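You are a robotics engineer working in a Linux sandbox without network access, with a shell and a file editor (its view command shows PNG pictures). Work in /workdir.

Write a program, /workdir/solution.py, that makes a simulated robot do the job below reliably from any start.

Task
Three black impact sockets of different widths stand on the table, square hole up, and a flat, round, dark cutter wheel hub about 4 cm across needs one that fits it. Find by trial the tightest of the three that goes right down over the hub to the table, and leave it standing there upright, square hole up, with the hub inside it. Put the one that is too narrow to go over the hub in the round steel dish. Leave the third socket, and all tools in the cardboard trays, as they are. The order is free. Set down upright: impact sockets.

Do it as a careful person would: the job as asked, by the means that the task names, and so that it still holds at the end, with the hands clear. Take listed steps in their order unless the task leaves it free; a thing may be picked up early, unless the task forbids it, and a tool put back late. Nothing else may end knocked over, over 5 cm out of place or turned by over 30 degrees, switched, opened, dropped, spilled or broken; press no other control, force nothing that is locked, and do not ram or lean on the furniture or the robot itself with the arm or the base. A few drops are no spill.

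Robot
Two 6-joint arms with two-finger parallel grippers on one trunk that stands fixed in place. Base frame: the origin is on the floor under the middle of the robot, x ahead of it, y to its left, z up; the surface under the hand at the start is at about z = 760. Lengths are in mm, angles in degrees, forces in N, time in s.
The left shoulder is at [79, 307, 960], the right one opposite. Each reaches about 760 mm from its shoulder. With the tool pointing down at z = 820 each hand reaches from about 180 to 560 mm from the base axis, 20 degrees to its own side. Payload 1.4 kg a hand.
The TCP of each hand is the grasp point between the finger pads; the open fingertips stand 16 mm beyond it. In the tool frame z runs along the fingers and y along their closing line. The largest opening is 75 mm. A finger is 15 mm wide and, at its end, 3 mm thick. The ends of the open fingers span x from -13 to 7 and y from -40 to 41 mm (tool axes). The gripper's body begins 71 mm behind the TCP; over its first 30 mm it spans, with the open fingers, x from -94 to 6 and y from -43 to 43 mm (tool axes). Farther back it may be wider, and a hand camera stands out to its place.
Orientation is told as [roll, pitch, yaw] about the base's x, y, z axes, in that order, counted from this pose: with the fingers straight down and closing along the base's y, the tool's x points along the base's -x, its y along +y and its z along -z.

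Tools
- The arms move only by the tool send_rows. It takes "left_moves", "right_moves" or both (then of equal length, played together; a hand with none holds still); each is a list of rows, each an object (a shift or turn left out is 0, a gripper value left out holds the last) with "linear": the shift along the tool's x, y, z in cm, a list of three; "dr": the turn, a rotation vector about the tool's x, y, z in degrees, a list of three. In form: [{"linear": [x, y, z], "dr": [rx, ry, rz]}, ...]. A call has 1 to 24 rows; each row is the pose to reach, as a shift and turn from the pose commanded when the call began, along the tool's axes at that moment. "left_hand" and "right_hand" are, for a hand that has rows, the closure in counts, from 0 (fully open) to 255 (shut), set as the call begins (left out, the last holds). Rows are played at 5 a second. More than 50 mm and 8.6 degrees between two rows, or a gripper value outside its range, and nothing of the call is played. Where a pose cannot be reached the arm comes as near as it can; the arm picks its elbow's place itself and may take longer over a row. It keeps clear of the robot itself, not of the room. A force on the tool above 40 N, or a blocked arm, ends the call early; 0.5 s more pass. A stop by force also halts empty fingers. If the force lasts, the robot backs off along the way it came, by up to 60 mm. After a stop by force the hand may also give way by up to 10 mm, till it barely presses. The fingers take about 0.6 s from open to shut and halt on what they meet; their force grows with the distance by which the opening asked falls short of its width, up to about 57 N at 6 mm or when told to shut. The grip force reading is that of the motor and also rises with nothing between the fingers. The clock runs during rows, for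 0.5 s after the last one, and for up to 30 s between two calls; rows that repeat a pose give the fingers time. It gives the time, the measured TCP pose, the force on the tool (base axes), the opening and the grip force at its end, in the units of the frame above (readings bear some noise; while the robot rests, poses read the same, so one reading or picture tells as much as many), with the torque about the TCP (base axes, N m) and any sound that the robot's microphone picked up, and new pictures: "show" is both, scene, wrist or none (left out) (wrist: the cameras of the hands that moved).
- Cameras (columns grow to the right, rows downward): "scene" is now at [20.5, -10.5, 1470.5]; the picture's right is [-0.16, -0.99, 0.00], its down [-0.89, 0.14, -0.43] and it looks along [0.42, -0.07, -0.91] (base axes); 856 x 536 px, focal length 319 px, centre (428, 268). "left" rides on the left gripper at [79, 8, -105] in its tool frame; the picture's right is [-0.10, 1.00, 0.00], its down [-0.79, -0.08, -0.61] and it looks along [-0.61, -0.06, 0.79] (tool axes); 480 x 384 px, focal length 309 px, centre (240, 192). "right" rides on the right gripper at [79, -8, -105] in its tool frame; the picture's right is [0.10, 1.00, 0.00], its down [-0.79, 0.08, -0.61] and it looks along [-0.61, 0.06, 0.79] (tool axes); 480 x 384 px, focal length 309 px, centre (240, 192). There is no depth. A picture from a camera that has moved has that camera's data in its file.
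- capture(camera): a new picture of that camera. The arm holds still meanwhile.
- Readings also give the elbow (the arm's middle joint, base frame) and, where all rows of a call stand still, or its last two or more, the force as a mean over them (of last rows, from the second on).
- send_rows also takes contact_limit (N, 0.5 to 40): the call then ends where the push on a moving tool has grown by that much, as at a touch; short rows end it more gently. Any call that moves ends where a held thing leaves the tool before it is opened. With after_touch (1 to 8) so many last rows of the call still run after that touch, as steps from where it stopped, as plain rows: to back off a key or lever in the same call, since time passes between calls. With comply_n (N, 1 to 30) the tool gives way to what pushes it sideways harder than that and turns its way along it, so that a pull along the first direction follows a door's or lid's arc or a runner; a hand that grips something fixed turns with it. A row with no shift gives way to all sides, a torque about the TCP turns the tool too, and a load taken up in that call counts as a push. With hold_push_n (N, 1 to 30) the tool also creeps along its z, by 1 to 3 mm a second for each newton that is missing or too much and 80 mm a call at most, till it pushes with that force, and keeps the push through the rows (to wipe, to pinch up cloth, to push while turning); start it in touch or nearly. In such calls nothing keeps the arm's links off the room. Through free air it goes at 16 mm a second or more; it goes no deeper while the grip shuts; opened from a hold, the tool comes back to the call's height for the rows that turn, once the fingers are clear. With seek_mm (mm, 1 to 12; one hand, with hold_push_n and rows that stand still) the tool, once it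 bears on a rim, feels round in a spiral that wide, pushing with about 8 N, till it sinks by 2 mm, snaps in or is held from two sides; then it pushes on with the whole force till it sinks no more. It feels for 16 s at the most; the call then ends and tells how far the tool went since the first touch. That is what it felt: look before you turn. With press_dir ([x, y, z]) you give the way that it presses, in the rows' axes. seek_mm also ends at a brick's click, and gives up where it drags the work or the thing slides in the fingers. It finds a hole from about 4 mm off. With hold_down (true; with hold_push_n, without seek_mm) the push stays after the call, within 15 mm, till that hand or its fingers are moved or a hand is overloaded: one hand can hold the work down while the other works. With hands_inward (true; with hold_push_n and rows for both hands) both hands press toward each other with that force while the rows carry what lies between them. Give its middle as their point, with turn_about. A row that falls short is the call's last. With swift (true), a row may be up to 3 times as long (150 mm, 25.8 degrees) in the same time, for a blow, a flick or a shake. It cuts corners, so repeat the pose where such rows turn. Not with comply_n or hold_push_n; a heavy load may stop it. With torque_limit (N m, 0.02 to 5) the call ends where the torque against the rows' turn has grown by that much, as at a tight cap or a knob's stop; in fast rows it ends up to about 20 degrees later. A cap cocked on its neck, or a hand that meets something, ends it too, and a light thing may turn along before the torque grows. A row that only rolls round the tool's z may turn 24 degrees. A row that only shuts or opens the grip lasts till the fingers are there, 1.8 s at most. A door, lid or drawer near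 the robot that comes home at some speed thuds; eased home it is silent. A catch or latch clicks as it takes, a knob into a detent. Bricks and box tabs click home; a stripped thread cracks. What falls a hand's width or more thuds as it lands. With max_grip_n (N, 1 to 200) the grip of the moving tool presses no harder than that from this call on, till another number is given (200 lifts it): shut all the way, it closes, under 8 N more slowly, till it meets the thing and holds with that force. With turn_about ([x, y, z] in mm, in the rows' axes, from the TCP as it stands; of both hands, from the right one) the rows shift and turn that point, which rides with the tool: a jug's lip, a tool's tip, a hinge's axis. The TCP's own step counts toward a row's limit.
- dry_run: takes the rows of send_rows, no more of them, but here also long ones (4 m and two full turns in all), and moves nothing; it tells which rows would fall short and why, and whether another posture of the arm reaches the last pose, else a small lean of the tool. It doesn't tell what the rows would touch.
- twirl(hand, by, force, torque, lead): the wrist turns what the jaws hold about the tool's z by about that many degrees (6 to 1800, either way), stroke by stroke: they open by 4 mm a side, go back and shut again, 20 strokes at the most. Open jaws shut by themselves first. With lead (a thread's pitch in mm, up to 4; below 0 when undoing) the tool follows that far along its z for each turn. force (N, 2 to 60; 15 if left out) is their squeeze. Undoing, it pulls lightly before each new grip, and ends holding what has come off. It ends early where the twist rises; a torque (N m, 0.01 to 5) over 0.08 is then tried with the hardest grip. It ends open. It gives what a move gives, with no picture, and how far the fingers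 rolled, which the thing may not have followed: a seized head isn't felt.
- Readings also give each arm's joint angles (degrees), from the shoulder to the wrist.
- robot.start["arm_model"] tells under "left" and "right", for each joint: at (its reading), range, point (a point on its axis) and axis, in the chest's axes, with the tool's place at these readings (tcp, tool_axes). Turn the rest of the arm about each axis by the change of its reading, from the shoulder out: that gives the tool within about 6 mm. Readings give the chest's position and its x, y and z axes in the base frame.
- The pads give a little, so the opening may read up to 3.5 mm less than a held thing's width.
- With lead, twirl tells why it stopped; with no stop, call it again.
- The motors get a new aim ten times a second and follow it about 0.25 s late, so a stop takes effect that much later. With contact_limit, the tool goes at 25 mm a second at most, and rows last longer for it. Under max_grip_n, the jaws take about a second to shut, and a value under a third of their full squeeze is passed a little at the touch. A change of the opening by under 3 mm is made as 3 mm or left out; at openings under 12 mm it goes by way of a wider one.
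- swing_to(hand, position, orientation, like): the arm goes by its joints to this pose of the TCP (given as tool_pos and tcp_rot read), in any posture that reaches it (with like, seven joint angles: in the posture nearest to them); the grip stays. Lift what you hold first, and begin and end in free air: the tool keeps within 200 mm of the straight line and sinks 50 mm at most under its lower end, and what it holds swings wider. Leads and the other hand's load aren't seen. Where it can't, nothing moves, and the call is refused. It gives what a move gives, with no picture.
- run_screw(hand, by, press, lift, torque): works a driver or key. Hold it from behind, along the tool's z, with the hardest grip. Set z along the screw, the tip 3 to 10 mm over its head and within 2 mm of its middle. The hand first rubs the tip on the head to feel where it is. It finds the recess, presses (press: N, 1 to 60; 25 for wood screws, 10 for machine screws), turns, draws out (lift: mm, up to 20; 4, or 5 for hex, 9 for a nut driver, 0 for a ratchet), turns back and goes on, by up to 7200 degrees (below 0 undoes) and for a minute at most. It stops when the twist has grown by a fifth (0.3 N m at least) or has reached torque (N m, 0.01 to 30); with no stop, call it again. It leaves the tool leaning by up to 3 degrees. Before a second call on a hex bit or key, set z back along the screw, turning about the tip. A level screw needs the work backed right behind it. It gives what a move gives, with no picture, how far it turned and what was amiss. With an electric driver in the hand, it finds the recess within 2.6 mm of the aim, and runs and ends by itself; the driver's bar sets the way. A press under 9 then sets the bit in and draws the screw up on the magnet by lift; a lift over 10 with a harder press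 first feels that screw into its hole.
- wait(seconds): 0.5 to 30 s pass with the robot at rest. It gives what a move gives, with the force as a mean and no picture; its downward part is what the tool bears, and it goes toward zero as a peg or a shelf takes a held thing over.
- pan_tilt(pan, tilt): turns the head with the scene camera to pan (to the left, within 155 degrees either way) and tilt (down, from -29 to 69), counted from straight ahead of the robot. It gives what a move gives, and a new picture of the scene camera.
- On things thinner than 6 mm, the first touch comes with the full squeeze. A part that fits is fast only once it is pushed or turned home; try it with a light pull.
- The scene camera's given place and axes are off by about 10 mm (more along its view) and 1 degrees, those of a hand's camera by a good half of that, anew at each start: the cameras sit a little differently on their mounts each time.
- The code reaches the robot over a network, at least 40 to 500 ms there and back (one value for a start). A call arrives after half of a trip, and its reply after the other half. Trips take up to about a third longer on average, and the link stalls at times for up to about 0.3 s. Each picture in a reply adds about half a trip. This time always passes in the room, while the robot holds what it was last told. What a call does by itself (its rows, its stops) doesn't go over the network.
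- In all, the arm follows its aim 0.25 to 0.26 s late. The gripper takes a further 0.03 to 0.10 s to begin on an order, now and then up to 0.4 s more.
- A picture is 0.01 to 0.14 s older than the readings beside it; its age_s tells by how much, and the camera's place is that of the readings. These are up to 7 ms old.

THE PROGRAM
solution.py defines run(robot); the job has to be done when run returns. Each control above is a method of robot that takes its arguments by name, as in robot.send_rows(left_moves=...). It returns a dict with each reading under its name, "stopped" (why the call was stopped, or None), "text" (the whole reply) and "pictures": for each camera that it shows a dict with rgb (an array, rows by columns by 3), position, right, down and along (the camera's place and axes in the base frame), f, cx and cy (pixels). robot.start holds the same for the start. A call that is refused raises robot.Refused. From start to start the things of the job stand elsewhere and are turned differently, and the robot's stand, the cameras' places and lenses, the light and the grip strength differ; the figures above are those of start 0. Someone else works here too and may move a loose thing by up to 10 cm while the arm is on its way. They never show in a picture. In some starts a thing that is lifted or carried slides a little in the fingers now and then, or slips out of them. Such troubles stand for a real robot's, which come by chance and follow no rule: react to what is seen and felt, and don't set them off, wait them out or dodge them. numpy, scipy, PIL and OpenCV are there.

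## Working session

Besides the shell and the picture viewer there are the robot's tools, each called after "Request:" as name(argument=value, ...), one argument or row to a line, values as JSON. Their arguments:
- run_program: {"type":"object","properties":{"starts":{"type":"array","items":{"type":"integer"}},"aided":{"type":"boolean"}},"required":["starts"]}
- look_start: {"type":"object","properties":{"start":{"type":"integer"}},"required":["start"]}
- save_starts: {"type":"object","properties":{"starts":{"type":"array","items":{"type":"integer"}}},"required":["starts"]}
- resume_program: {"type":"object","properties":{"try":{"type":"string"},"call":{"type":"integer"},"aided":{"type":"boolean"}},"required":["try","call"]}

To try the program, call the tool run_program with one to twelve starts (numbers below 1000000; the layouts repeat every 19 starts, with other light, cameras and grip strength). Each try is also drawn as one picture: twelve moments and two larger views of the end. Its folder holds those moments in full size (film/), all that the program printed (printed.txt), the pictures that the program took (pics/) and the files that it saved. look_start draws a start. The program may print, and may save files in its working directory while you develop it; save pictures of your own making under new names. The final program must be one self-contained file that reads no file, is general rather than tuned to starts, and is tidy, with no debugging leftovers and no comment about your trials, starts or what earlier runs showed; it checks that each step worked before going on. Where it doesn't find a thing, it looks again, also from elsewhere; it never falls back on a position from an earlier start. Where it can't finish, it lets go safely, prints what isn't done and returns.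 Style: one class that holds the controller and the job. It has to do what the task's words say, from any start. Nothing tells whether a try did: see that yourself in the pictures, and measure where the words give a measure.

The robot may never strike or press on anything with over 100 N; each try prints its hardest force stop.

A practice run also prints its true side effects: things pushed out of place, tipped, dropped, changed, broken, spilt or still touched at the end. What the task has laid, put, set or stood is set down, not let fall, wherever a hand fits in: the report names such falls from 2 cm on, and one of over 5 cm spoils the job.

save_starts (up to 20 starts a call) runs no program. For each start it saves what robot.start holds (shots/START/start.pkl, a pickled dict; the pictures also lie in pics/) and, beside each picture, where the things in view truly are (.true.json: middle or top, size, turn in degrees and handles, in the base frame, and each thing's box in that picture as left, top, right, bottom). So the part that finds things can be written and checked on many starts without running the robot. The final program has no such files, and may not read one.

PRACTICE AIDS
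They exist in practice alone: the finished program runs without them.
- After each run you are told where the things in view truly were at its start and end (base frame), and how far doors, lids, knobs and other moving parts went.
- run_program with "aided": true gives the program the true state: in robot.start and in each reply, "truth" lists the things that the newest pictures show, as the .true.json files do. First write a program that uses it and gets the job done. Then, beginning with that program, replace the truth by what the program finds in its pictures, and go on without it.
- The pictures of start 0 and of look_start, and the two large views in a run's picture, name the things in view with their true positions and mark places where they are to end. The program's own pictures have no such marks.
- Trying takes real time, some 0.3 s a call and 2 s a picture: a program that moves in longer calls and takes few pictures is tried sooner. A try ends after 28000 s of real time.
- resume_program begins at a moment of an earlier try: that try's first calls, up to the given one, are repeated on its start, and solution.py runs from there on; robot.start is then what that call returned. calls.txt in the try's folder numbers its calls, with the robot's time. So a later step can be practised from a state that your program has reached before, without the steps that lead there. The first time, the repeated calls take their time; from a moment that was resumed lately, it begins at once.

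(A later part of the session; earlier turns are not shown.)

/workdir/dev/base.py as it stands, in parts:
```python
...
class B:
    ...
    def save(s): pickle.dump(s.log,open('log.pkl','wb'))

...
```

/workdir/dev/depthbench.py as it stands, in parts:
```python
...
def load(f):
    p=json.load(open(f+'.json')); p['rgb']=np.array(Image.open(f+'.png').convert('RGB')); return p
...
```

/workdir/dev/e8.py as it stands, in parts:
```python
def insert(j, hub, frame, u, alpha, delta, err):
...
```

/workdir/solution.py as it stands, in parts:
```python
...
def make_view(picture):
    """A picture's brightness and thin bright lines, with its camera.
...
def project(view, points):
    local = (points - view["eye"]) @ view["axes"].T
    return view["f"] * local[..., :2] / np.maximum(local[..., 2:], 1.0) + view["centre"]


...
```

Request:
run_program(
  starts=[222,223,224],
)

```text
start 222: the program ran to its end; ended at 193 s after 205 calls; force stops 0; side effects: none; picture: runs/065_start222/film.png
truly, at the start (base frame, mm): large impact socket middle [540.0, 220.0, 788.0], turned -90.0 degrees; cutter wheel hub middle [500.0, 100.0, 767.0], turned -90.0 degrees; loose impact socket middle [560.0, 0.0, 788.0], turned -90.0 degrees; dish top [510.0, -150.0, 774.0], turned -90.0 degrees; giant impact socket middle [500.0, 370.0, 802.0], turned -90.0 degrees; steel parts dish middle [510.0, -150.0, 781.0], turned -90.0 degrees
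truly, at the end (base frame, mm): large impact socket middle [509.0, 106.0, 788.0], turned -104.0 degrees; loose impact socket middle [506.0, -154.0, 802.0], turned -101.0 degrees; dish top [510.0, -150.0, 774.0], turned -90.0 degrees; giant impact socket middle [500.0, 370.0, 802.0], turned -90.0 degrees; steel flat bar middle [450.0, -470.0, 764.0], turned -90.0 degrees; vice jaw middle [375.0, -660.0, 830.0], slid to 0.0 (shut 0.0, open 80.0); vice screw bar middle [301.0, -660.0, 806.0], turned to 0.0 degrees (shut 0.0, open 200.0); oil sprayer trigger middle [623.0, -680.0, 985.0], turned to -0.0 degrees (shut 0.0, open 20.0); steel parts dish middle [510.0, -150.0, 781.0], turned -90.0 degrees; steel bench block middle [670.0, 400.0, 771.0], turned -90.0 degrees; oily rag middle [669.0, -433.0, 761.0], its own corners [[551.0, -313.0, 761.0], [550.0, -551.0, 761.0], [783.0, -556.0, 761.0], [790.0, -316.0, 761.0]], 100% lying open; oil sprayer middle [660.0, -680.0, 895.0], turned 0.0 degrees
truly, parts that move: oil sprayer trigger turns from 0 (shut) to 20 (open) degrees: -0 at the start, -0 to -0 on the way, -0 at the end; vice jaw slides from 0 (shut) to 80 (open) mm: 0 at the start, 0 to 0 on the way, 0 at the end; vice screw bar turns from 0 (shut) to 200 (open) degrees: 0 at the start, 0 to 0 on the way, 0 at the end; pliers handle turns from 0 (shut) to 32 (open) degrees: 1.2 at the start, 1.2 to 1.2 on the way, 1.2 at the end; cash box key turns from 0 (shut) to 90 (open) degrees: 0 at the start, 0 to 0 on the way, 0 at the end
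Starting over: the narrow socket is not where it was
Done: the narrowest socket stands in the dish, the next one over the hub.

start 223: the program ran to its end; ended at 395 s after 379 calls; force stops 0; side effects: none; picture: runs/065_start223/film.png
truly, at the start (base frame, mm): large impact socket middle [540.0, 120.0, 788.0], turned -90.0 degrees; cutter wheel hub middle [500.0, 0.0, 767.0], turned -90.0 degrees; loose impact socket middle [560.0, -100.0, 788.0], turned -90.0 degrees; dish top [510.0, -250.0, 774.0], turned -90.0 degrees; giant impact socket middle [500.0, 270.0, 802.0], turned -90.0 degrees; steel parts dish middle [510.0, -250.0, 781.0], turned -90.0 degrees; coin middle [630.0, -190.0, 761.0], turned -90.0 degrees; lot ticket middle [680.0, -280.0, 760.0], turned -90.0 degrees; steel flat bar middle [450.0, -570.0, 764.0], turned -90.0 degrees
truly, at the end (base frame, mm): large impact socket middle [503.0, -1.0, 788.0], turned -103.0 degrees; loose impact socket middle [516.0, -245.0, 802.0], turned -136.0 degrees; dish top [510.0, -250.0, 774.0], turned -90.0 degrees; giant impact socket middle [500.0, 270.0, 802.0], turned -90.0 degrees; steel flat bar middle [450.0, -570.0, 764.0], turned -90.0 degrees; steel parts dish middle [510.0, -250.0, 781.0], turned -90.0 degrees; vice jaw middle [375.0, -760.0, 830.0], slid to 0.0 (shut 0.0, open 80.0); vice screw bar middle [301.0, -760.0, 806.0], turned to 0.0 degrees (shut 0.0, open 200.0); oily rag middle [669.0, -533.0, 761.0], its own corners [[551.0, -413.0, 761.0], [550.0, -651.0, 761.0], [783.0, -656.0, 761.0], [790.0, -416.0, 761.0]], 100% lying open
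truly, parts that move: vice jaw slides from 0 (shut) to 80 (open) mm: 0 at the start, 0 to 0 on the way, 0 at the end; vice screw bar turns from 0 (shut) to 200 (open) degrees: 0 at the start, 0 to 0 on the way, 0 at the end; cash box key turns from 0 (shut) to 90 (open) degrees: 0 at the start, 0 to 0 on the way, 0 at the end; pliers handle turns from 0 (shut) to 32 (open) degrees: 1.2 at the start, 0.8 to 1.2 on the way, 0.8 at the end
Starting over: the narrow socket is not where it was
Starting over: the dish is not where it was
Starting over: there is no free place for the socket
Done: the narrowest socket stands in the dish, the next one over the hub.

start 224: the program ran to its end; ended at 211 s after 209 calls; force stops 0; side effects: none; picture: runs/065_start224/film.png
truly, at the start (base frame, mm): large impact socket middle [640.0, 170.0, 788.0], turned -90.0 degrees; cutter wheel hub middle [600.0, 50.0, 767.0], turned -90.0 degrees; loose impact socket middle [660.0, -50.0, 788.0], turned -90.0 degrees; dish top [610.0, -200.0, 774.0], turned -90.0 degrees; giant impact socket middle [600.0, 320.0, 802.0], turned -90.0 degrees; steel parts dish middle [610.0, -200.0, 781.0], turned -90.0 degrees
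truly, at the end (base frame, mm): large impact socket middle [609.0, 56.0, 788.0], turned -99.0 degrees; loose impact socket middle [617.0, -200.0, 802.0], turned -109.0 degrees; dish top [610.0, -200.0, 774.0], turned -90.0 degrees; giant impact socket middle [600.0, 320.0, 802.0], turned -90.0 degrees; steel flat bar middle [550.0, -520.0, 764.0], turned -90.0 degrees; vice screw bar middle [401.0, -710.0, 806.0], turned to 0.0 degrees (shut 0.0, open 200.0); vice jaw middle [475.0, -710.0, 830.0], slid to 0.0 (shut 0.0, open 80.0)
truly, parts that move: vice jaw slides from 0 (shut) to 80 (open) mm: 0 at the start, 0 to 0 on the way, 0 at the end; vice screw bar turns from 0 (shut) to 200 (open) degrees: 0 at the start, 0 to 0 on the way, 0 at the end; pliers handle turns from 0 (shut) to 32 (open) degrees: 1.2 at the start, 1.2 to 1.2 on the way, 1.2 at the end; cash box key turns from 0 (shut) to 90 (open) degrees: 0 at the start, 0 to 0 on the way, 0 at the end; oil sprayer trigger turns from 0 (shut) to 20 (open) degrees: -0 at the start, -0 to -0 on the way, -0 at the end
Starting over: the middle socket is not where it was
Done: the narrowest socket stands in the dish, the next one over the hub.
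```

View /workdir/runs/065_start223/film.png

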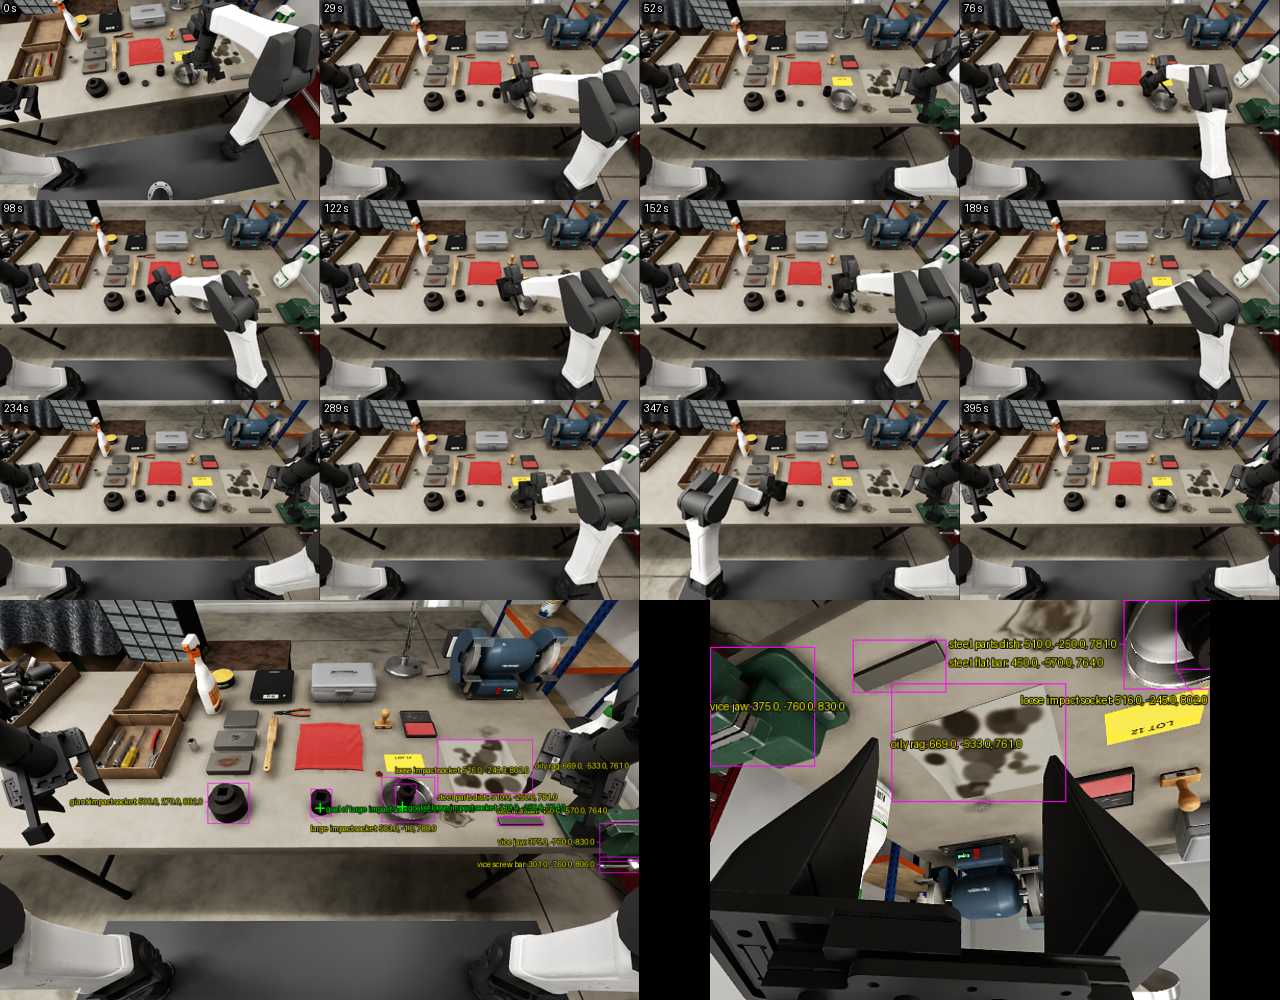

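```bash
cd /workdir; ls runs/065_start223/pics | grep png | tr '\n' ' '; echo; grep -nE "pan_tilt|send_rows" runs/065_start223/calls.txt | cut -c1-80 | tr '\n' ';'
```

```text
000_left.png 000_right.png 000_scene.png 012_scene.png 022_right.png 027_right.png 038_scene.png 050_right.png 055_right.png 058_right.png 062_right.png 065_right.png 069_right.png 076_right.png 088_right.png 094_right.png 097_right.png 100_right.png 112_right.png 114_right.png 130_right.png 149_right.png 154_right.png 156_right.png 182_right.png 186_right.png 207_right.png 211_right.png 233_right.png 253_scene.png 261_right.png 266_right.png 269_right.png 272_right.png 275_right.png 279_right.png 284_right.png 296_right.png 314_right.png 320_right.png 331_scene.png 338_left.png 342_left.png 346_left.png 349_left.png 352_left.png 355_left.png 358_left.png 365_left.png 371_left.png 378_left.png 381_left.png 384_left.png 392_left.png 398_left.png 404_left.png 417_scene.png 
11:11 11.2 s pan_tilt;33:33 46.0 s pan_tilt;57:57 75.5 s send_rows;211:211 221.1 s send_rows;224:224 234.3 s pan_tilt;246:246 260.7 s send_rows;282:282 294.9 s send_rows;297:297 312.6 s pan_tilt;321:321 340.3 s send_rows;362:362 377.7 s send_rows;379:379 395.0 s pan_tilt;
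```

```bash
cd /workdir && python3 - <<'E'
import numpy as np, json
from PIL import Image, ImageDraw
d='runs/065_start223/pics/'
names=['050','069','076','130','149','154','186','211']
ims=[]
for n in names:
    a=np.asarray(Image.open(d+n+'_right.png').convert('RGB'))
    im=Image.fromarray((255*(a/255.)**.7).astype('uint8')[::-1,::-1].copy()).resize((360,288))
    ImageDraw.Draw(im).text((4,4),n,fill=(255,255,0)); ims.append(np.asarray(im))
Image.fromarray(np.vstack([np.hstack(ims[:4]),np.hstack(ims[4:])])).save('/tmp/v1.png')
for n in ['050','055','058','062','065','069','076','100','112','114','130','149','154','156','182','186','207','211','233','279','320']:
    j=json.load(open(d+n+'_right.json')); print(n,np.round(j['position']),np.round(j['along'],2))
E
```

```text
050 [ 433. -363.  907.] [ 0.55  0.83 -0.11]
055 [ 459. -325.  888.] [ 0.54  0.81 -0.23]
058 [ 483. -296.  865.] [ 0.54  0.81 -0.22]
062 [ 497. -271.  848.] [ 0.54  0.81 -0.22]
065 [ 504. -261.  839.] [ 0.54  0.81 -0.21]
069 [ 504. -261.  839.] [ 0.55  0.81 -0.21]
076 [ 505. -262.  852.] [ 0.55  0.81 -0.22]
100 [381. -55. 854.] [ 0.81  0.58 -0.1 ]
112 [399. -40. 853.] [ 0.8   0.57 -0.16]
114 [399. -40. 852.] [ 0.8   0.57 -0.16]
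130 [ 376. -259.  880.] [ 0.99  0.13 -0.07]
149 [ 396. -250.  843.] [ 0.99  0.13 -0.06]
154 [ 397. -250.  845.] [ 0.99  0.13 -0.06]
156 [ 397. -250.  845.] [ 0.99  0.13 -0.06]
182 [ 348. -158.  829.] [ 0.9   0.43 -0.07]
186 [ 350. -158.  831.] [ 0.9   0.43 -0.06]
207 [ 352. -123.  829.] [ 0.86  0.51 -0.06]
211 [ 354. -123.  831.] [ 0.86  0.51 -0.05]
233 [ 412. -116.  828.] [ 0.89  0.46 -0.05]
279 [ 420. -114.  821.] [ 0.88  0.47 -0.03]
320 [ 339. -266.  862.] [0.99 0.15 0.02]
```

View /tmp/v1.png

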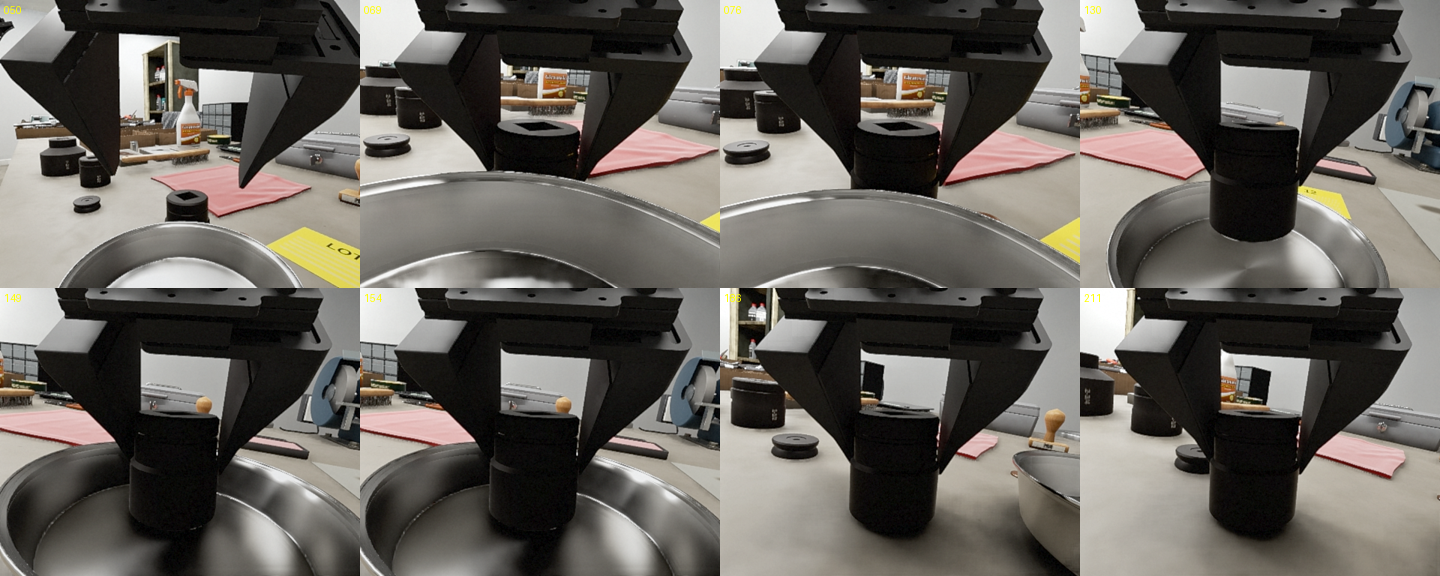

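Request:
run_program(
  starts=[225,226,227,228,229,230,231,232,233],
)

```text
start 225: the program ran to its end; ended at 227 s after 234 calls; force stops 0; side effects: none; picture: runs/066_start225/film.png
truly, at the start (base frame, mm): large impact socket middle [540.0, 170.0, 788.0], turned -90.0 degrees; cutter wheel hub middle [500.0, 50.0, 767.0], turned -90.0 degrees; loose impact socket middle [560.0, -50.0, 788.0], turned -90.0 degrees; dish top [510.0, -200.0, 774.0], turned -90.0 degrees; giant impact socket middle [500.0, 320.0, 802.0], turned -90.0 degrees; steel parts dish middle [510.0, -200.0, 781.0], turned -90.0 degrees; coin middle [630.0, -140.0, 761.0], turned -90.0 degrees; lot ticket middle [680.0, -230.0, 760.0], turned -90.0 degrees
truly, at the end (base frame, mm): large impact socket middle [511.0, 55.0, 788.0], turned -104.0 degrees; loose impact socket middle [510.0, -198.0, 802.0], turned -90.0 degrees; dish top [510.0, -200.0, 774.0], turned -90.0 degrees; giant impact socket middle [500.0, 320.0, 802.0], turned -90.0 degrees; steel flat bar middle [450.0, -520.0, 764.0], turned -90.0 degrees; vice jaw middle [375.0, -710.0, 830.0], slid to 0.0 (shut 0.0, open 80.0); vice screw bar middle [301.0, -710.0, 806.0], turned to 0.0 degrees (shut 0.0, open 200.0); steel parts dish middle [510.0, -200.0, 781.0], turned -90.0 degrees; oil sprayer trigger middle [623.0, -730.0, 985.0], turned to -0.0 degrees (shut 0.0, open 20.0); oily rag middle [669.0, -483.0, 761.0], its own corners [[551.0, -363.0, 761.0], [550.0, -601.0, 761.0], [783.0, -606.0, 761.0], [790.0, -366.0, 761.0]], 100% lying open; steel bench block middle [670.0, 350.0, 771.0], turned -90.0 degrees
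truly, parts that move: oil sprayer trigger turns from 0 (shut) to 20 (open) degrees: -0 at the start, -0 to -0 on the way, -0 at the end; vice jaw slides from 0 (shut) to 80 (open) mm: 0 at the start, 0 to 0 on the way, 0 at the end; vice screw bar turns from 0 (shut) to 200 (open) degrees: 0 at the start, 0 to 0 on the way, 0 at the end; pliers handle turns from 0 (shut) to 32 (open) degrees: 1.2 at the start, 1.2 to 1.2 on the way, 1.2 at the end; cash box key turns from 0 (shut) to 90 (open) degrees: 0 at the start, 0 to 0 on the way, 0 at the end
Starting over: the socket left the fingers
Done: the narrowest socket stands in the dish, the next one over the hub.

start 226: the program ran to its end; ended at 258 s after 243 calls; force stops 0; side effects: none; picture: runs/066_start226/film.png
truly, at the start (base frame, mm): large impact socket middle [540.0, 70.0, 788.0], turned -90.0 degrees; cutter wheel hub middle [500.0, -50.0, 767.0], turned -90.0 degrees; loose impact socket middle [560.0, -150.0, 788.0], turned -90.0 degrees; dish top [510.0, -300.0, 774.0], turned -90.0 degrees; giant impact socket middle [500.0, 220.0, 802.0], turned -90.0 degrees; steel parts dish middle [510.0, -300.0, 781.0], turned -90.0 degrees; coin middle [630.0, -240.0, 761.0], turned -90.0 degrees; lot ticket middle [680.0, -330.0, 760.0], turned -90.0 degrees
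truly, at the end (base frame, mm): large impact socket middle [507.0, -45.0, 788.0], turned -102.0 degrees; loose impact socket middle [515.0, -299.0, 802.0], turned -57.0 degrees; dish top [510.0, -300.0, 774.0], turned -90.0 degrees; giant impact socket middle [500.0, 220.0, 802.0], turned -90.0 degrees; steel parts dish middle [510.0, -300.0, 781.0], turned -90.0 degrees; steel flat bar middle [450.0, -620.0, 764.0], turned -90.0 degrees; vice jaw middle [375.0, -810.0, 830.0], slid to 0.0 (shut 0.0, open 80.0); vice screw bar middle [301.0, -810.0, 806.0], turned to 0.0 degrees (shut 0.0, open 200.0); coin middle [630.0, -240.0, 761.0], turned -90.0 degrees
truly, parts that move: vice jaw slides from 0 (shut) to 80 (open) mm: 0 at the start, 0 to 0 on the way, 0 at the end; vice screw bar turns from 0 (shut) to 200 (open) degrees: 0 at the start, 0 to 0 on the way, 0 at the end; pliers handle turns from 0 (shut) to 32 (open) degrees: 1.2 at the start, 0.8 to 1.2 on the way, 0.8 at the end; cash box key turns from 0 (shut) to 90 (open) degrees: 0 at the start, 0 to 0 on the way, 0 at the end
Starting over: the socket left the fingers
Done: the narrowest socket stands in the dish, the next one over the hub.

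start 227: the program ran to its end; ended at 277 s after 260 calls; force stops 0; side effects: none; picture: runs/066_start227/film.png
truly, at the start (base frame, mm): large impact socket middle [490.0, 120.0, 788.0], turned -90.0 degrees; cutter wheel hub middle [450.0, 0.0, 767.0], turned -90.0 degrees; loose impact socket middle [510.0, -100.0, 788.0], turned -90.0 degrees; dish top [460.0, -250.0, 774.0], turned -90.0 degrees; giant impact socket middle [450.0, 270.0, 802.0], turned -90.0 degrees; steel parts dish middle [460.0, -250.0, 781.0], turned -90.0 degrees; coin middle [580.0, -190.0, 761.0], turned -90.0 degrees; lot ticket middle [630.0, -280.0, 760.0], turned -90.0 degrees; steel flat bar middle [400.0, -570.0, 764.0], turned -90.0 degrees; steel bench block middle [620.0, 300.0, 771.0], turned -90.0 degrees
truly, at the end (base frame, mm): large impact socket middle [463.0, 4.0, 788.0], turned -104.0 degrees; loose impact socket middle [461.0, -253.0, 802.0], turned -113.0 degrees; dish top [460.0, -250.0, 774.0], turned -90.0 degrees; giant impact socket middle [450.0, 270.0, 802.0], turned -90.0 degrees; steel flat bar middle [400.0, -570.0, 764.0], turned -90.0 degrees; steel parts dish middle [460.0, -250.0, 781.0], turned -90.0 degrees; vice jaw middle [325.0, -760.0, 830.0], slid to 0.0 (shut 0.0, open 80.0); oily rag middle [619.0, -533.0, 761.0], its own corners [[501.0, -413.0, 761.0], [500.0, -651.0, 761.0], [733.0, -656.0, 761.0], [740.0, -416.0, 761.0]], 100% lying open; vice screw bar middle [251.0, -760.0, 806.0], turned to 0.0 degrees (shut 0.0, open 200.0); oil sprayer trigger middle [573.0, -780.0, 985.0], turned to -0.0 degrees (shut 0.0, open 20.0); steel bench block middle [620.0, 300.0, 771.0], turned -90.0 degrees; lot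 ticket middle [630.0, -280.0, 760.0], turned -90.0 degrees; coin middle [580.0, -190.0, 761.0], turned -90.0 degrees
truly, parts that move: vice jaw slides from 0 (shut) to 80 (open) mm: 0 at the start, 0 to 0 on the way, 0 at the end; vice screw bar turns from 0 (shut) to 200 (open) degrees: 0 at the start, 0 to 0 on the way, 0 at the end; oil sprayer trigger turns from 0 (shut) to 20 (open) degrees: -0 at the start, -0 to -0 on the way, -0 at the end; pliers handle turns from 0 (shut) to 32 (open) degrees: 1.2 at the start, 0.8 to 1.2 on the way, 0.8 at the end; cash box key turns from 0 (shut) to 90 (open) degrees: 0 at the start, 0 to 0 on the way, 0 at the end
Starting over: the narrow socket is not where it was
Starting over: the socket left the fingers
Done: the narrowest socket stands in the dish, the next one over the hub.

start 228: the program ran to its end; ended at 193 s after 190 calls; force stops 0; side effects: none; picture: runs/066_start228/film.png
truly, at the start (base frame, mm): large impact socket middle [490.0, 70.0, 788.0], turned -90.0 degrees; cutter wheel hub middle [450.0, -50.0, 767.0], turned -90.0 degrees; loose impact socket middle [510.0, -150.0, 788.0], turned -90.0 degrees; dish top [460.0, -300.0, 774.0], turned -90.0 degrees; giant impact socket middle [450.0, 220.0, 802.0], turned -90.0 degrees; steel parts dish middle [460.0, -300.0, 781.0], turned -90.0 degrees; coin middle [580.0, -240.0, 761.0], turned -90.0 degrees; steel bench block middle [620.0, 250.0, 771.0], turned -90.0 degrees
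truly, at the end (base frame, mm): large impact socket middle [460.0, -44.0, 788.0], turned -103.0 degrees; loose impact socket middle [466.0, -300.0, 802.0], turned -108.0 degrees; dish top [460.0, -300.0, 774.0], turned -90.0 degrees; giant impact socket middle [450.0, 220.0, 802.0], turned -90.0 degrees; steel parts dish middle [460.0, -300.0, 781.0], turned -90.0 degrees; steel flat bar middle [400.0, -620.0, 764.0], turned -90.0 degrees; lot ticket middle [630.0, -330.0, 760.0], turned -90.0 degrees; coin middle [580.0, -240.0, 761.0], turned -90.0 degrees; oily rag middle [619.0, -583.0, 761.0], its own corners [[501.0, -463.0, 761.0], [500.0, -701.0, 761.0], [733.0, -706.0, 761.0], [740.0, -466.0, 761.0]], 100% lying open; vice jaw middle [325.0, -810.0, 830.0], slid to 0.0 (shut 0.0, open 80.0); steel bench block middle [620.0, 250.0, 771.0], turned -90.0 degrees; flat screwdriver middle [695.0, 590.0, 776.0], turned 0.0 degrees; chrome socket middle [700.0, 390.0, 780.0], turned -90.0 degrees
truly, parts that move: pliers handle turns from 0 (shut) to 32 (open) degrees: 1.2 at the start, 0.8 to 1.2 on the way, 0.8 at the end; cash box key turns from 0 (shut) to 90 (open) degrees: 0 at the start, 0 to 0 on the way, 0 at the end; vice jaw slides from 0 (shut) to 80 (open) mm: 0 at the start, 0 to 0 on the way, 0 at the end
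Done: the narrowest socket stands in the dish, the next one over the hub.

start 229: the program ran to its end; ended at 212 s after 217 calls; force stops 0; side effects: none; picture: runs/066_start229/film.png
truly, at the start (base frame, mm): large impact socket middle [490.0, 70.0, 788.0], turned -90.0 degrees; cutter wheel hub middle [450.0, -50.0, 767.0], turned -90.0 degrees; loose impact socket middle [510.0, -150.0, 788.0], turned -90.0 degrees; dish top [460.0, -300.0, 774.0], turned -90.0 degrees; giant impact socket middle [450.0, 220.0, 802.0], turned -90.0 degrees; steel parts dish middle [460.0, -300.0, 781.0], turned -90.0 degrees; coin middle [580.0, -240.0, 761.0], turned -90.0 degrees; lot ticket middle [630.0, -330.0, 760.0], turned -90.0 degrees; steel bench block middle [620.0, 250.0, 771.0], turned -90.0 degrees; flat screwdriver middle [695.0, 590.0, 776.0], turned 0.0 degrees; chrome socket middle [700.0, 390.0, 780.0], turned -90.0 degrees
truly, at the end (base frame, mm): large impact socket middle [452.0, -47.0, 788.0], turned -104.0 degrees; loose impact socket middle [476.0, -294.0, 802.0], turned -140.0 degrees; dish top [460.0, -300.0, 774.0], turned -90.0 degrees; giant impact socket middle [450.0, 220.0, 802.0], turned -90.0 degrees; steel parts dish middle [460.0, -300.0, 781.0], turned -90.0 degrees; steel flat bar middle [400.0, -620.0, 764.0], turned -90.0 degrees; coin middle [580.0, -240.0, 761.0], turned -90.0 degrees; lot ticket middle [630.0, -330.0, 760.0], turned -90.0 degrees; oily rag middle [619.0, -583.0, 761.0], its own corners [[501.0, -463.0, 761.0], [500.0, -701.0, 761.0], [733.0, -706.0, 761.0], [740.0, -466.0, 761.0]], 100% lying open; steel bench block middle [620.0, 250.0, 771.0], turned -90.0 degrees; flat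 screwdriver middle [695.0, 590.0, 776.0], turned 0.0 degrees; vice jaw middle [325.0, -810.0, 830.0], slid to 0.0 (shut 0.0, open 80.0); chrome socket middle [700.0, 390.0, 780.0], turned -90.0 degrees
truly, parts that move: cash box key turns from 0 (shut) to 90 (open) degrees: 0 at the start, 0 to 0 on the way, 0 at the end; pliers handle turns from 0 (shut) to 32 (open) degrees: 1.2 at the start, 0.8 to 1.2 on the way, 0.8 at the end; vice jaw slides from 0 (shut) to 80 (open) mm: 0 at the start, 0 to 0 on the way, 0 at the end
Starting over: the narrow socket is not where it was
Done: the narrowest socket stands in the dish, the next one over the hub.

start 230: the program ran to its end; ended at 363 s after 310 calls; force stops 0; side effects: none; picture: runs/066_start230/film.png
truly, at the start (base frame, mm): large impact socket middle [690.0, 170.0, 788.0], turned -90.0 degrees; cutter wheel hub middle [650.0, 50.0, 767.0], turned -90.0 degrees; loose impact socket middle [710.0, -50.0, 788.0], turned -90.0 degrees; dish top [660.0, -200.0, 774.0], turned -90.0 degrees; giant impact socket middle [650.0, 320.0, 802.0], turned -90.0 degrees
truly, at the end (base frame, mm): large impact socket middle [655.0, 54.0, 788.0], turned -100.0 degrees; loose impact socket middle [666.0, -202.0, 802.0], turned -111.0 degrees; dish top [660.0, -200.0, 774.0], turned -90.0 degrees; giant impact socket middle [650.0, 320.0, 802.0], turned -90.0 degrees; vice screw bar middle [451.0, -710.0, 806.0], turned to 0.0 degrees (shut 0.0, open 200.0); steel flat bar middle [600.0, -520.0, 764.0], turned -90.0 degrees; vice jaw middle [525.0, -710.0, 830.0], slid to 0.0 (shut 0.0, open 80.0)
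truly, parts that move: vice jaw slides from 0 (shut) to 80 (open) mm: 0 at the start, 0 to 0 on the way, 0 at the end; vice screw bar turns from 0 (shut) to 200 (open) degrees: 0 at the start, 0 to 0 on the way, 0 at the end; pliers handle turns from 0 (shut) to 32 (open) degrees: 1.2 at the start, 1.2 to 1.2 on the way, 1.2 at the end
Starting over: the narrow socket is not where it was
Done: the narrowest socket stands in the dish, the next one over the hub.

start 231: the program ran to its end; ended at 319 s after 282 calls; force stops 0; side effects: none; picture: runs/066_start231/film.png
truly, at the start (base frame, mm): large impact socket middle [540.0, 220.0, 788.0], turned -90.0 degrees; cutter wheel hub middle [500.0, 100.0, 767.0], turned -90.0 degrees; loose impact socket middle [560.0, 0.0, 788.0], turned -90.0 degrees; dish top [510.0, -150.0, 774.0], turned -90.0 degrees; giant impact socket middle [500.0, 370.0, 802.0], turned -90.0 degrees; steel parts dish middle [510.0, -150.0, 781.0], turned -90.0 degrees; coin middle [630.0, -90.0, 761.0], turned -90.0 degrees; lot ticket middle [680.0, -180.0, 760.0], turned -90.0 degrees; steel flat bar middle [450.0, -470.0, 764.0], turned -90.0 degrees
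truly, at the end (base frame, mm): large impact socket middle [501.0, 98.0, 788.0], turned -90.0 degrees; loose impact socket middle [514.0, -161.0, 802.0], turned -102.0 degrees; dish top [510.0, -150.0, 774.0], turned -90.0 degrees; giant impact socket middle [500.0, 370.0, 802.0], turned -90.0 degrees; steel flat bar middle [450.0, -470.0, 764.0], turned -90.0 degrees; vice jaw middle [375.0, -660.0, 830.0], slid to 0.0 (shut 0.0, open 80.0); vice screw bar middle [301.0, -660.0, 806.0], turned to 0.0 degrees (shut 0.0, open 200.0); oil sprayer trigger middle [623.0, -680.0, 985.0], turned to -0.0 degrees (shut 0.0, open 20.0); steel bench block middle [670.0, 400.0, 771.0], turned -90.0 degrees; steel parts dish middle [510.0, -150.0, 781.0], turned -90.0 degrees; oily rag middle [669.0, -433.0, 761.0], its own corners [[551.0, -313.0, 761.0], [550.0, -551.0, 761.0], [783.0, -556.0, 761.0], [790.0, -316.0, 761.0]], 100% lying open; oil sprayer middle [660.0, -680.0, 895.0], turned 0.0 degrees
truly, parts that move: vice jaw slides from 0 (shut) to 80 (open) mm: 0 at the start, 0 to 0 on the way, 0 at the end; vice screw bar turns from 0 (shut) to 200 (open) degrees: 0 at the start, 0 to 0 on the way, 0 at the end; oil sprayer trigger turns from 0 (shut) to 20 (open) degrees: -0 at the start, -0 to -0 on the way, -0 at the end; pliers handle turns from 0 (shut) to 32 (open) degrees: 1.2 at the start, 0.8 to 1.2 on the way, 1.2 at the end
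Starting over: the socket left the fingers
Starting over: the socket left the fingers
Done: the narrowest socket stands in the dish, the next one over the hub.

start 232: the program ran to its end; ended at 240 s after 251 calls; force stops 0; side effects: none; picture: runs/066_start232/film.png
truly, at the start (base frame, mm): large impact socket middle [540.0, 120.0, 788.0], turned -90.0 degrees; cutter wheel hub middle [500.0, 0.0, 767.0], turned -90.0 degrees; loose impact socket middle [560.0, -100.0, 788.0], turned -90.0 degrees; dish top [510.0, -250.0, 774.0], turned -90.0 degrees; giant impact socket middle [500.0, 270.0, 802.0], turned -90.0 degrees; steel parts dish middle [510.0, -250.0, 781.0], turned -90.0 degrees; coin middle [630.0, -190.0, 761.0], turned -90.0 degrees; lot ticket middle [680.0, -280.0, 760.0], turned -90.0 degrees; steel flat bar middle [450.0, -570.0, 764.0], turned -90.0 degrees
truly, at the end (base frame, mm): large impact socket middle [511.0, 5.0, 788.0], turned -103.0 degrees; loose impact socket middle [512.0, -249.0, 802.0], turned -111.0 degrees; dish top [510.0, -250.0, 774.0], turned -90.0 degrees; giant impact socket middle [500.0, 270.0, 802.0], turned -90.0 degrees; steel flat bar middle [450.0, -570.0, 764.0], turned -90.0 degrees; steel parts dish middle [510.0, -250.0, 781.0], turned -90.0 degrees; vice jaw middle [375.0, -760.0, 830.0], slid to 0.0 (shut 0.0, open 80.0); vice screw bar middle [301.0, -760.0, 806.0], turned to 0.0 degrees (shut 0.0, open 200.0); oily rag middle [669.0, -533.0, 761.0], its own corners [[551.0, -413.0, 761.0], [550.0, -651.0, 761.0], [783.0, -656.0, 761.0], [790.0, -416.0, 761.0]], 100% lying open; steel bench block middle [670.0, 300.0, 771.0], turned -90.0 degrees
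truly, parts that move: oil sprayer trigger turns from 0 (shut) to 20 (open) degrees: -0 at the start, -0 to -0 on the way, -0 at the end; vice jaw slides from 0 (shut) to 80 (open) mm: 0 at the start, 0 to 0 on the way, 0 at the end; vice screw bar turns from 0 (shut) to 200 (open) degrees: 0 at the start, 0 to 0 on the way, 0 at the end; pliers handle turns from 0 (shut) to 32 (open) degrees: 1.2 at the start, 0.8 to 1.2 on the way, 0.8 at the end; cash box key turns from 0 (shut) to 90 (open) degrees: 0 at the start, 0 to 0 on the way, 0 at the end
Starting over: the socket left the fingers
Starting over: the narrow socket is not where it was
Done: the narrowest socket stands in the dish, the next one over the hub.

start 233: the program ran to its end; ended at 173 s after 180 calls; force stops 0; side effects: none; picture: runs/066_start233/film.png
truly, at the start (base frame, mm): large impact socket middle [490.0, 120.0, 788.0], turned -90.0 degrees; cutter wheel hub middle [450.0, 0.0, 767.0], turned -90.0 degrees; loose impact socket middle [510.0, -100.0, 788.0], turned -90.0 degrees; dish top [460.0, -250.0, 774.0], turned -90.0 degrees; giant impact socket middle [450.0, 270.0, 802.0], turned -90.0 degrees; steel parts dish middle [460.0, -250.0, 781.0], turned -90.0 degrees; coin middle [580.0, -190.0, 761.0], turned -90.0 degrees; lot ticket middle [630.0, -280.0, 760.0], turned -90.0 degrees; steel flat bar middle [400.0, -570.0, 764.0], turned -90.0 degrees; steel bench block middle [620.0, 300.0, 771.0], turned -90.0 degrees
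truly, at the end (base frame, mm): large impact socket middle [458.0, 5.0, 788.0], turned -103.0 degrees; loose impact socket middle [464.0, -246.0, 802.0], turned -97.0 degrees; dish top [460.0, -250.0, 774.0], turned -90.0 degrees; giant impact socket middle [450.0, 270.0, 802.0], turned -90.0 degrees; steel flat bar middle [400.0, -570.0, 764.0], turned -90.0 degrees; steel parts dish middle [460.0, -250.0, 781.0], turned -90.0 degrees; vice jaw middle [325.0, -760.0, 830.0], slid to 0.0 (shut 0.0, open 80.0); steel bench block middle [620.0, 300.0, 771.0], turned -90.0 degrees; vice screw bar middle [251.0, -760.0, 806.0], turned to 0.0 degrees (shut 0.0, open 200.0); oily rag middle [619.0, -533.0, 761.0], its own corners [[501.0, -413.0, 761.0], [500.0, -651.0, 761.0], [733.0, -656.0, 761.0], [740.0, -416.0, 761.0]], 100% lying open; oil sprayer trigger middle [573.0, -780.0, 985.0], turned to -0.0 degrees (shut 0.0, open 20.0); lot ticket middle [630.0, -280.0, 760.0], turned -90.0 degrees; chrome socket middle [700.0, 440.0, 780.0], turned -90.0 degrees; coin middle [580.0, -190.0, 761.0], turned -90.0 degrees
truly, parts that move: vice screw bar turns from 0 (shut) to 200 (open) degrees: 0 at the start, 0 to 0 on the way, 0 at the end; oil sprayer trigger turns from 0 (shut) to 20 (open) degrees: -0 at the start, -0 to -0 on the way, -0 at the end; vice jaw slides from 0 (shut) to 80 (open) mm: 0 at the start, 0 to 0 on the way, 0 at the end; pliers handle turns from 0 (shut) to 32 (open) degrees: 1.2 at the start, 0.8 to 1.2 on the way, 0.8 at the end; cash box key turns from 0 (shut) to 90 (open) degrees: 0 at the start, 0 to 0 on the way, 0 at the end
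Done: the narrowest socket stands in the dish, the next one over the hub.
```

```bash
cd /workdir && cmp solution.py dev/main_v13.py && cmp solution.py runs/066_start233/solution.py && echo "solution.py is the tested file"; grep -c . runs/06[56]_start*/printed.txt | tr '\n' ' '; echo; echo slips: $(cat runs/06[56]_start*/printed.txt | grep -c "left the fingers") in $(grep -l "left the fingers" runs/06[56]_start*/printed.txt | wc -l) tries; echo moved: $(grep -l "socket is not where it was" runs/06[56]_start*/printed.txt | wc -l) tries; OMP_NUM_THREADS=1 python3 - <<'E'
import sys,glob,json; sys.path.insert(0,'/workdir/dev')
import numpy as np, cv2, main as M
from PIL import Image
hub={222:(500,100),223:(500,0),224:(600,50),225:(500,50),226:(500,-50),227:(450,0),228:(450,-50),229:(450,-50),230:(650,50),231:(500,100),232:(500,0),233:(450,0)}
ims=[]
for s,(x,y) in hub.items():
    f=sorted(glob.glob('runs/06[56]_start%d/pics/*scene.png'%s))[-1]
    d=json.load(open(f[:-4]+'.json')); d['rgb']=a=np.array(Image.open(f).convert('RGB'))
    u,v=M.project(M.make_view(d),np.array([x+10,y-10,790.])).astype(int)
    c=(255*(a[v-45:v+45,max(u-160,0):max(u-160,0)+320]/255.)**.55).astype('uint8')
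    c=cv2.resize(c,None,fx=2.3,fy=2.3,interpolation=cv2.INTER_CUBIC); cv2.putText(c,str(s),(4,18),0,.6,(0,0,255),2); ims.append(c)
Image.fromarray(np.vstack([np.hstack(ims[i:i+2]) for i in range(0,12,2)])).save('/tmp/end.png')
E
```

```text
solution.py is the tested file
runs/065_start222/printed.txt:2 runs/065_start223/printed.txt:4 runs/065_start224/printed.txt:2 runs/066_start225/printed.txt:2 runs/066_start226/printed.txt:2 runs/066_start227/printed.txt:3 runs/066_start228/printed.txt:1 runs/066_start229/printed.txt:2 runs/066_start230/printed.txt:2 runs/066_start231/printed.txt:3 runs/066_start232/printed.txt:3 runs/066_start233/printed.txt:1 
slips: 6 in 5 tries
moved: 7 tries
```

View /tmp/end.png

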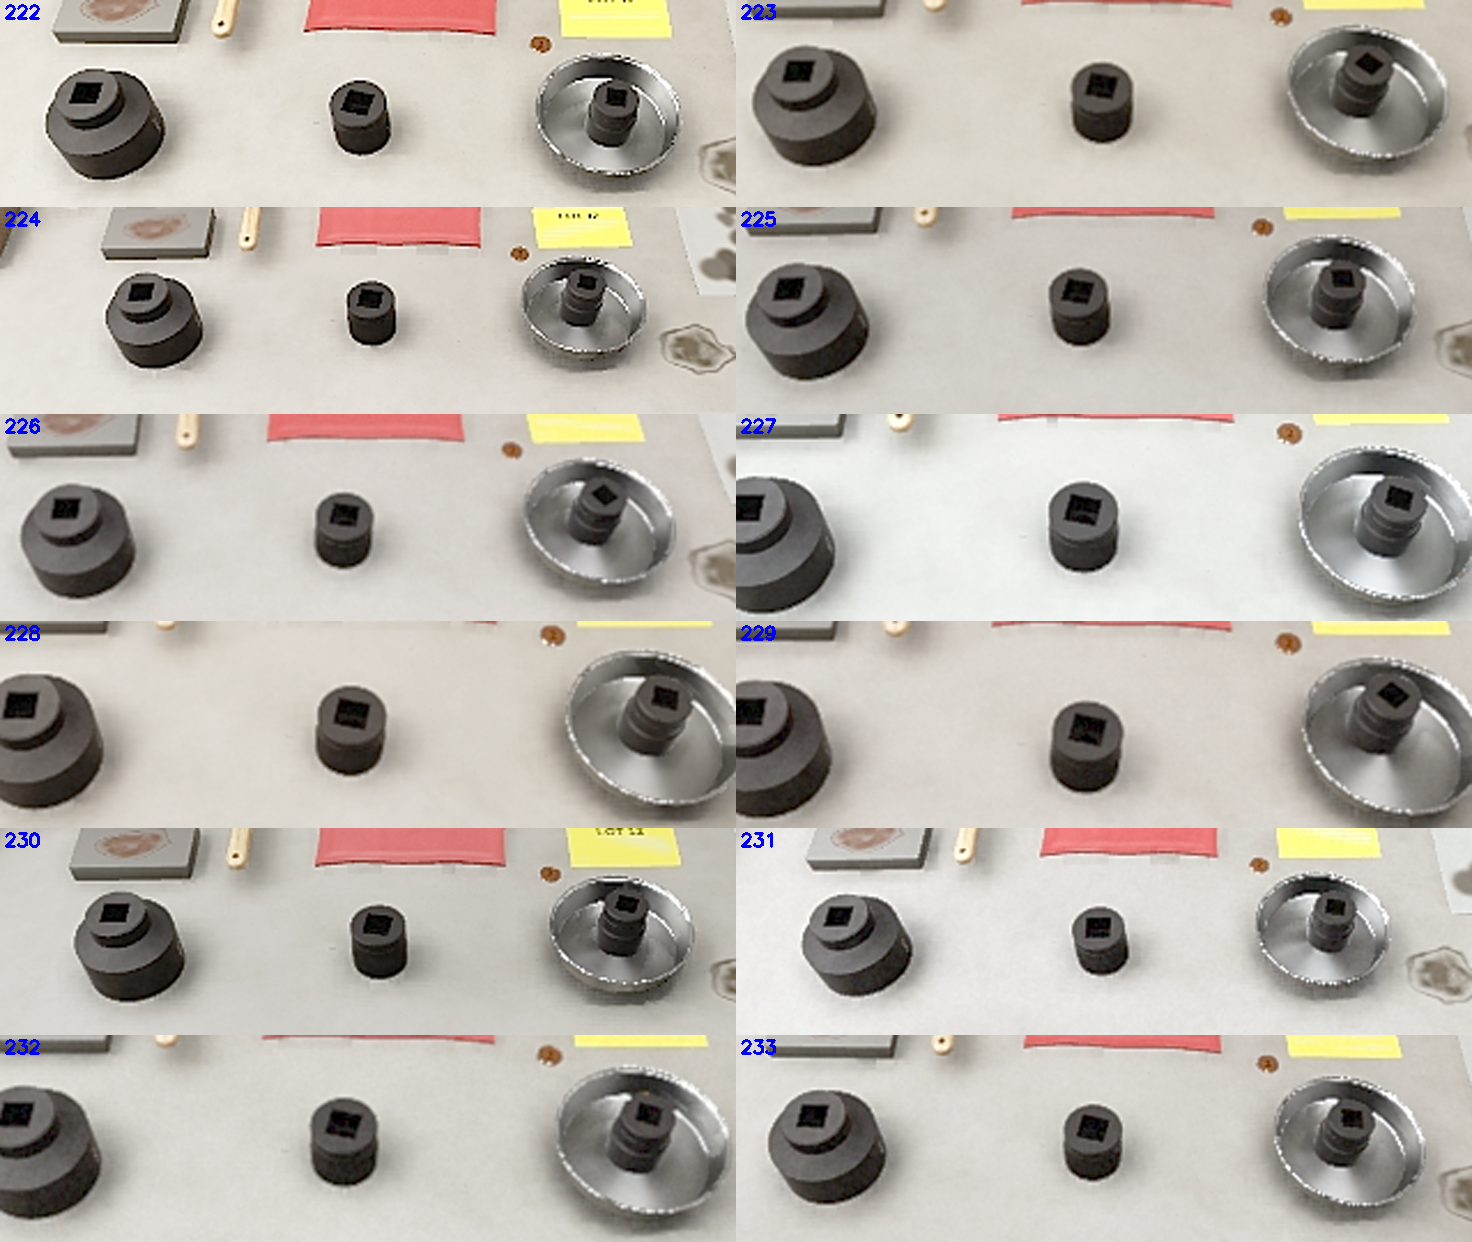

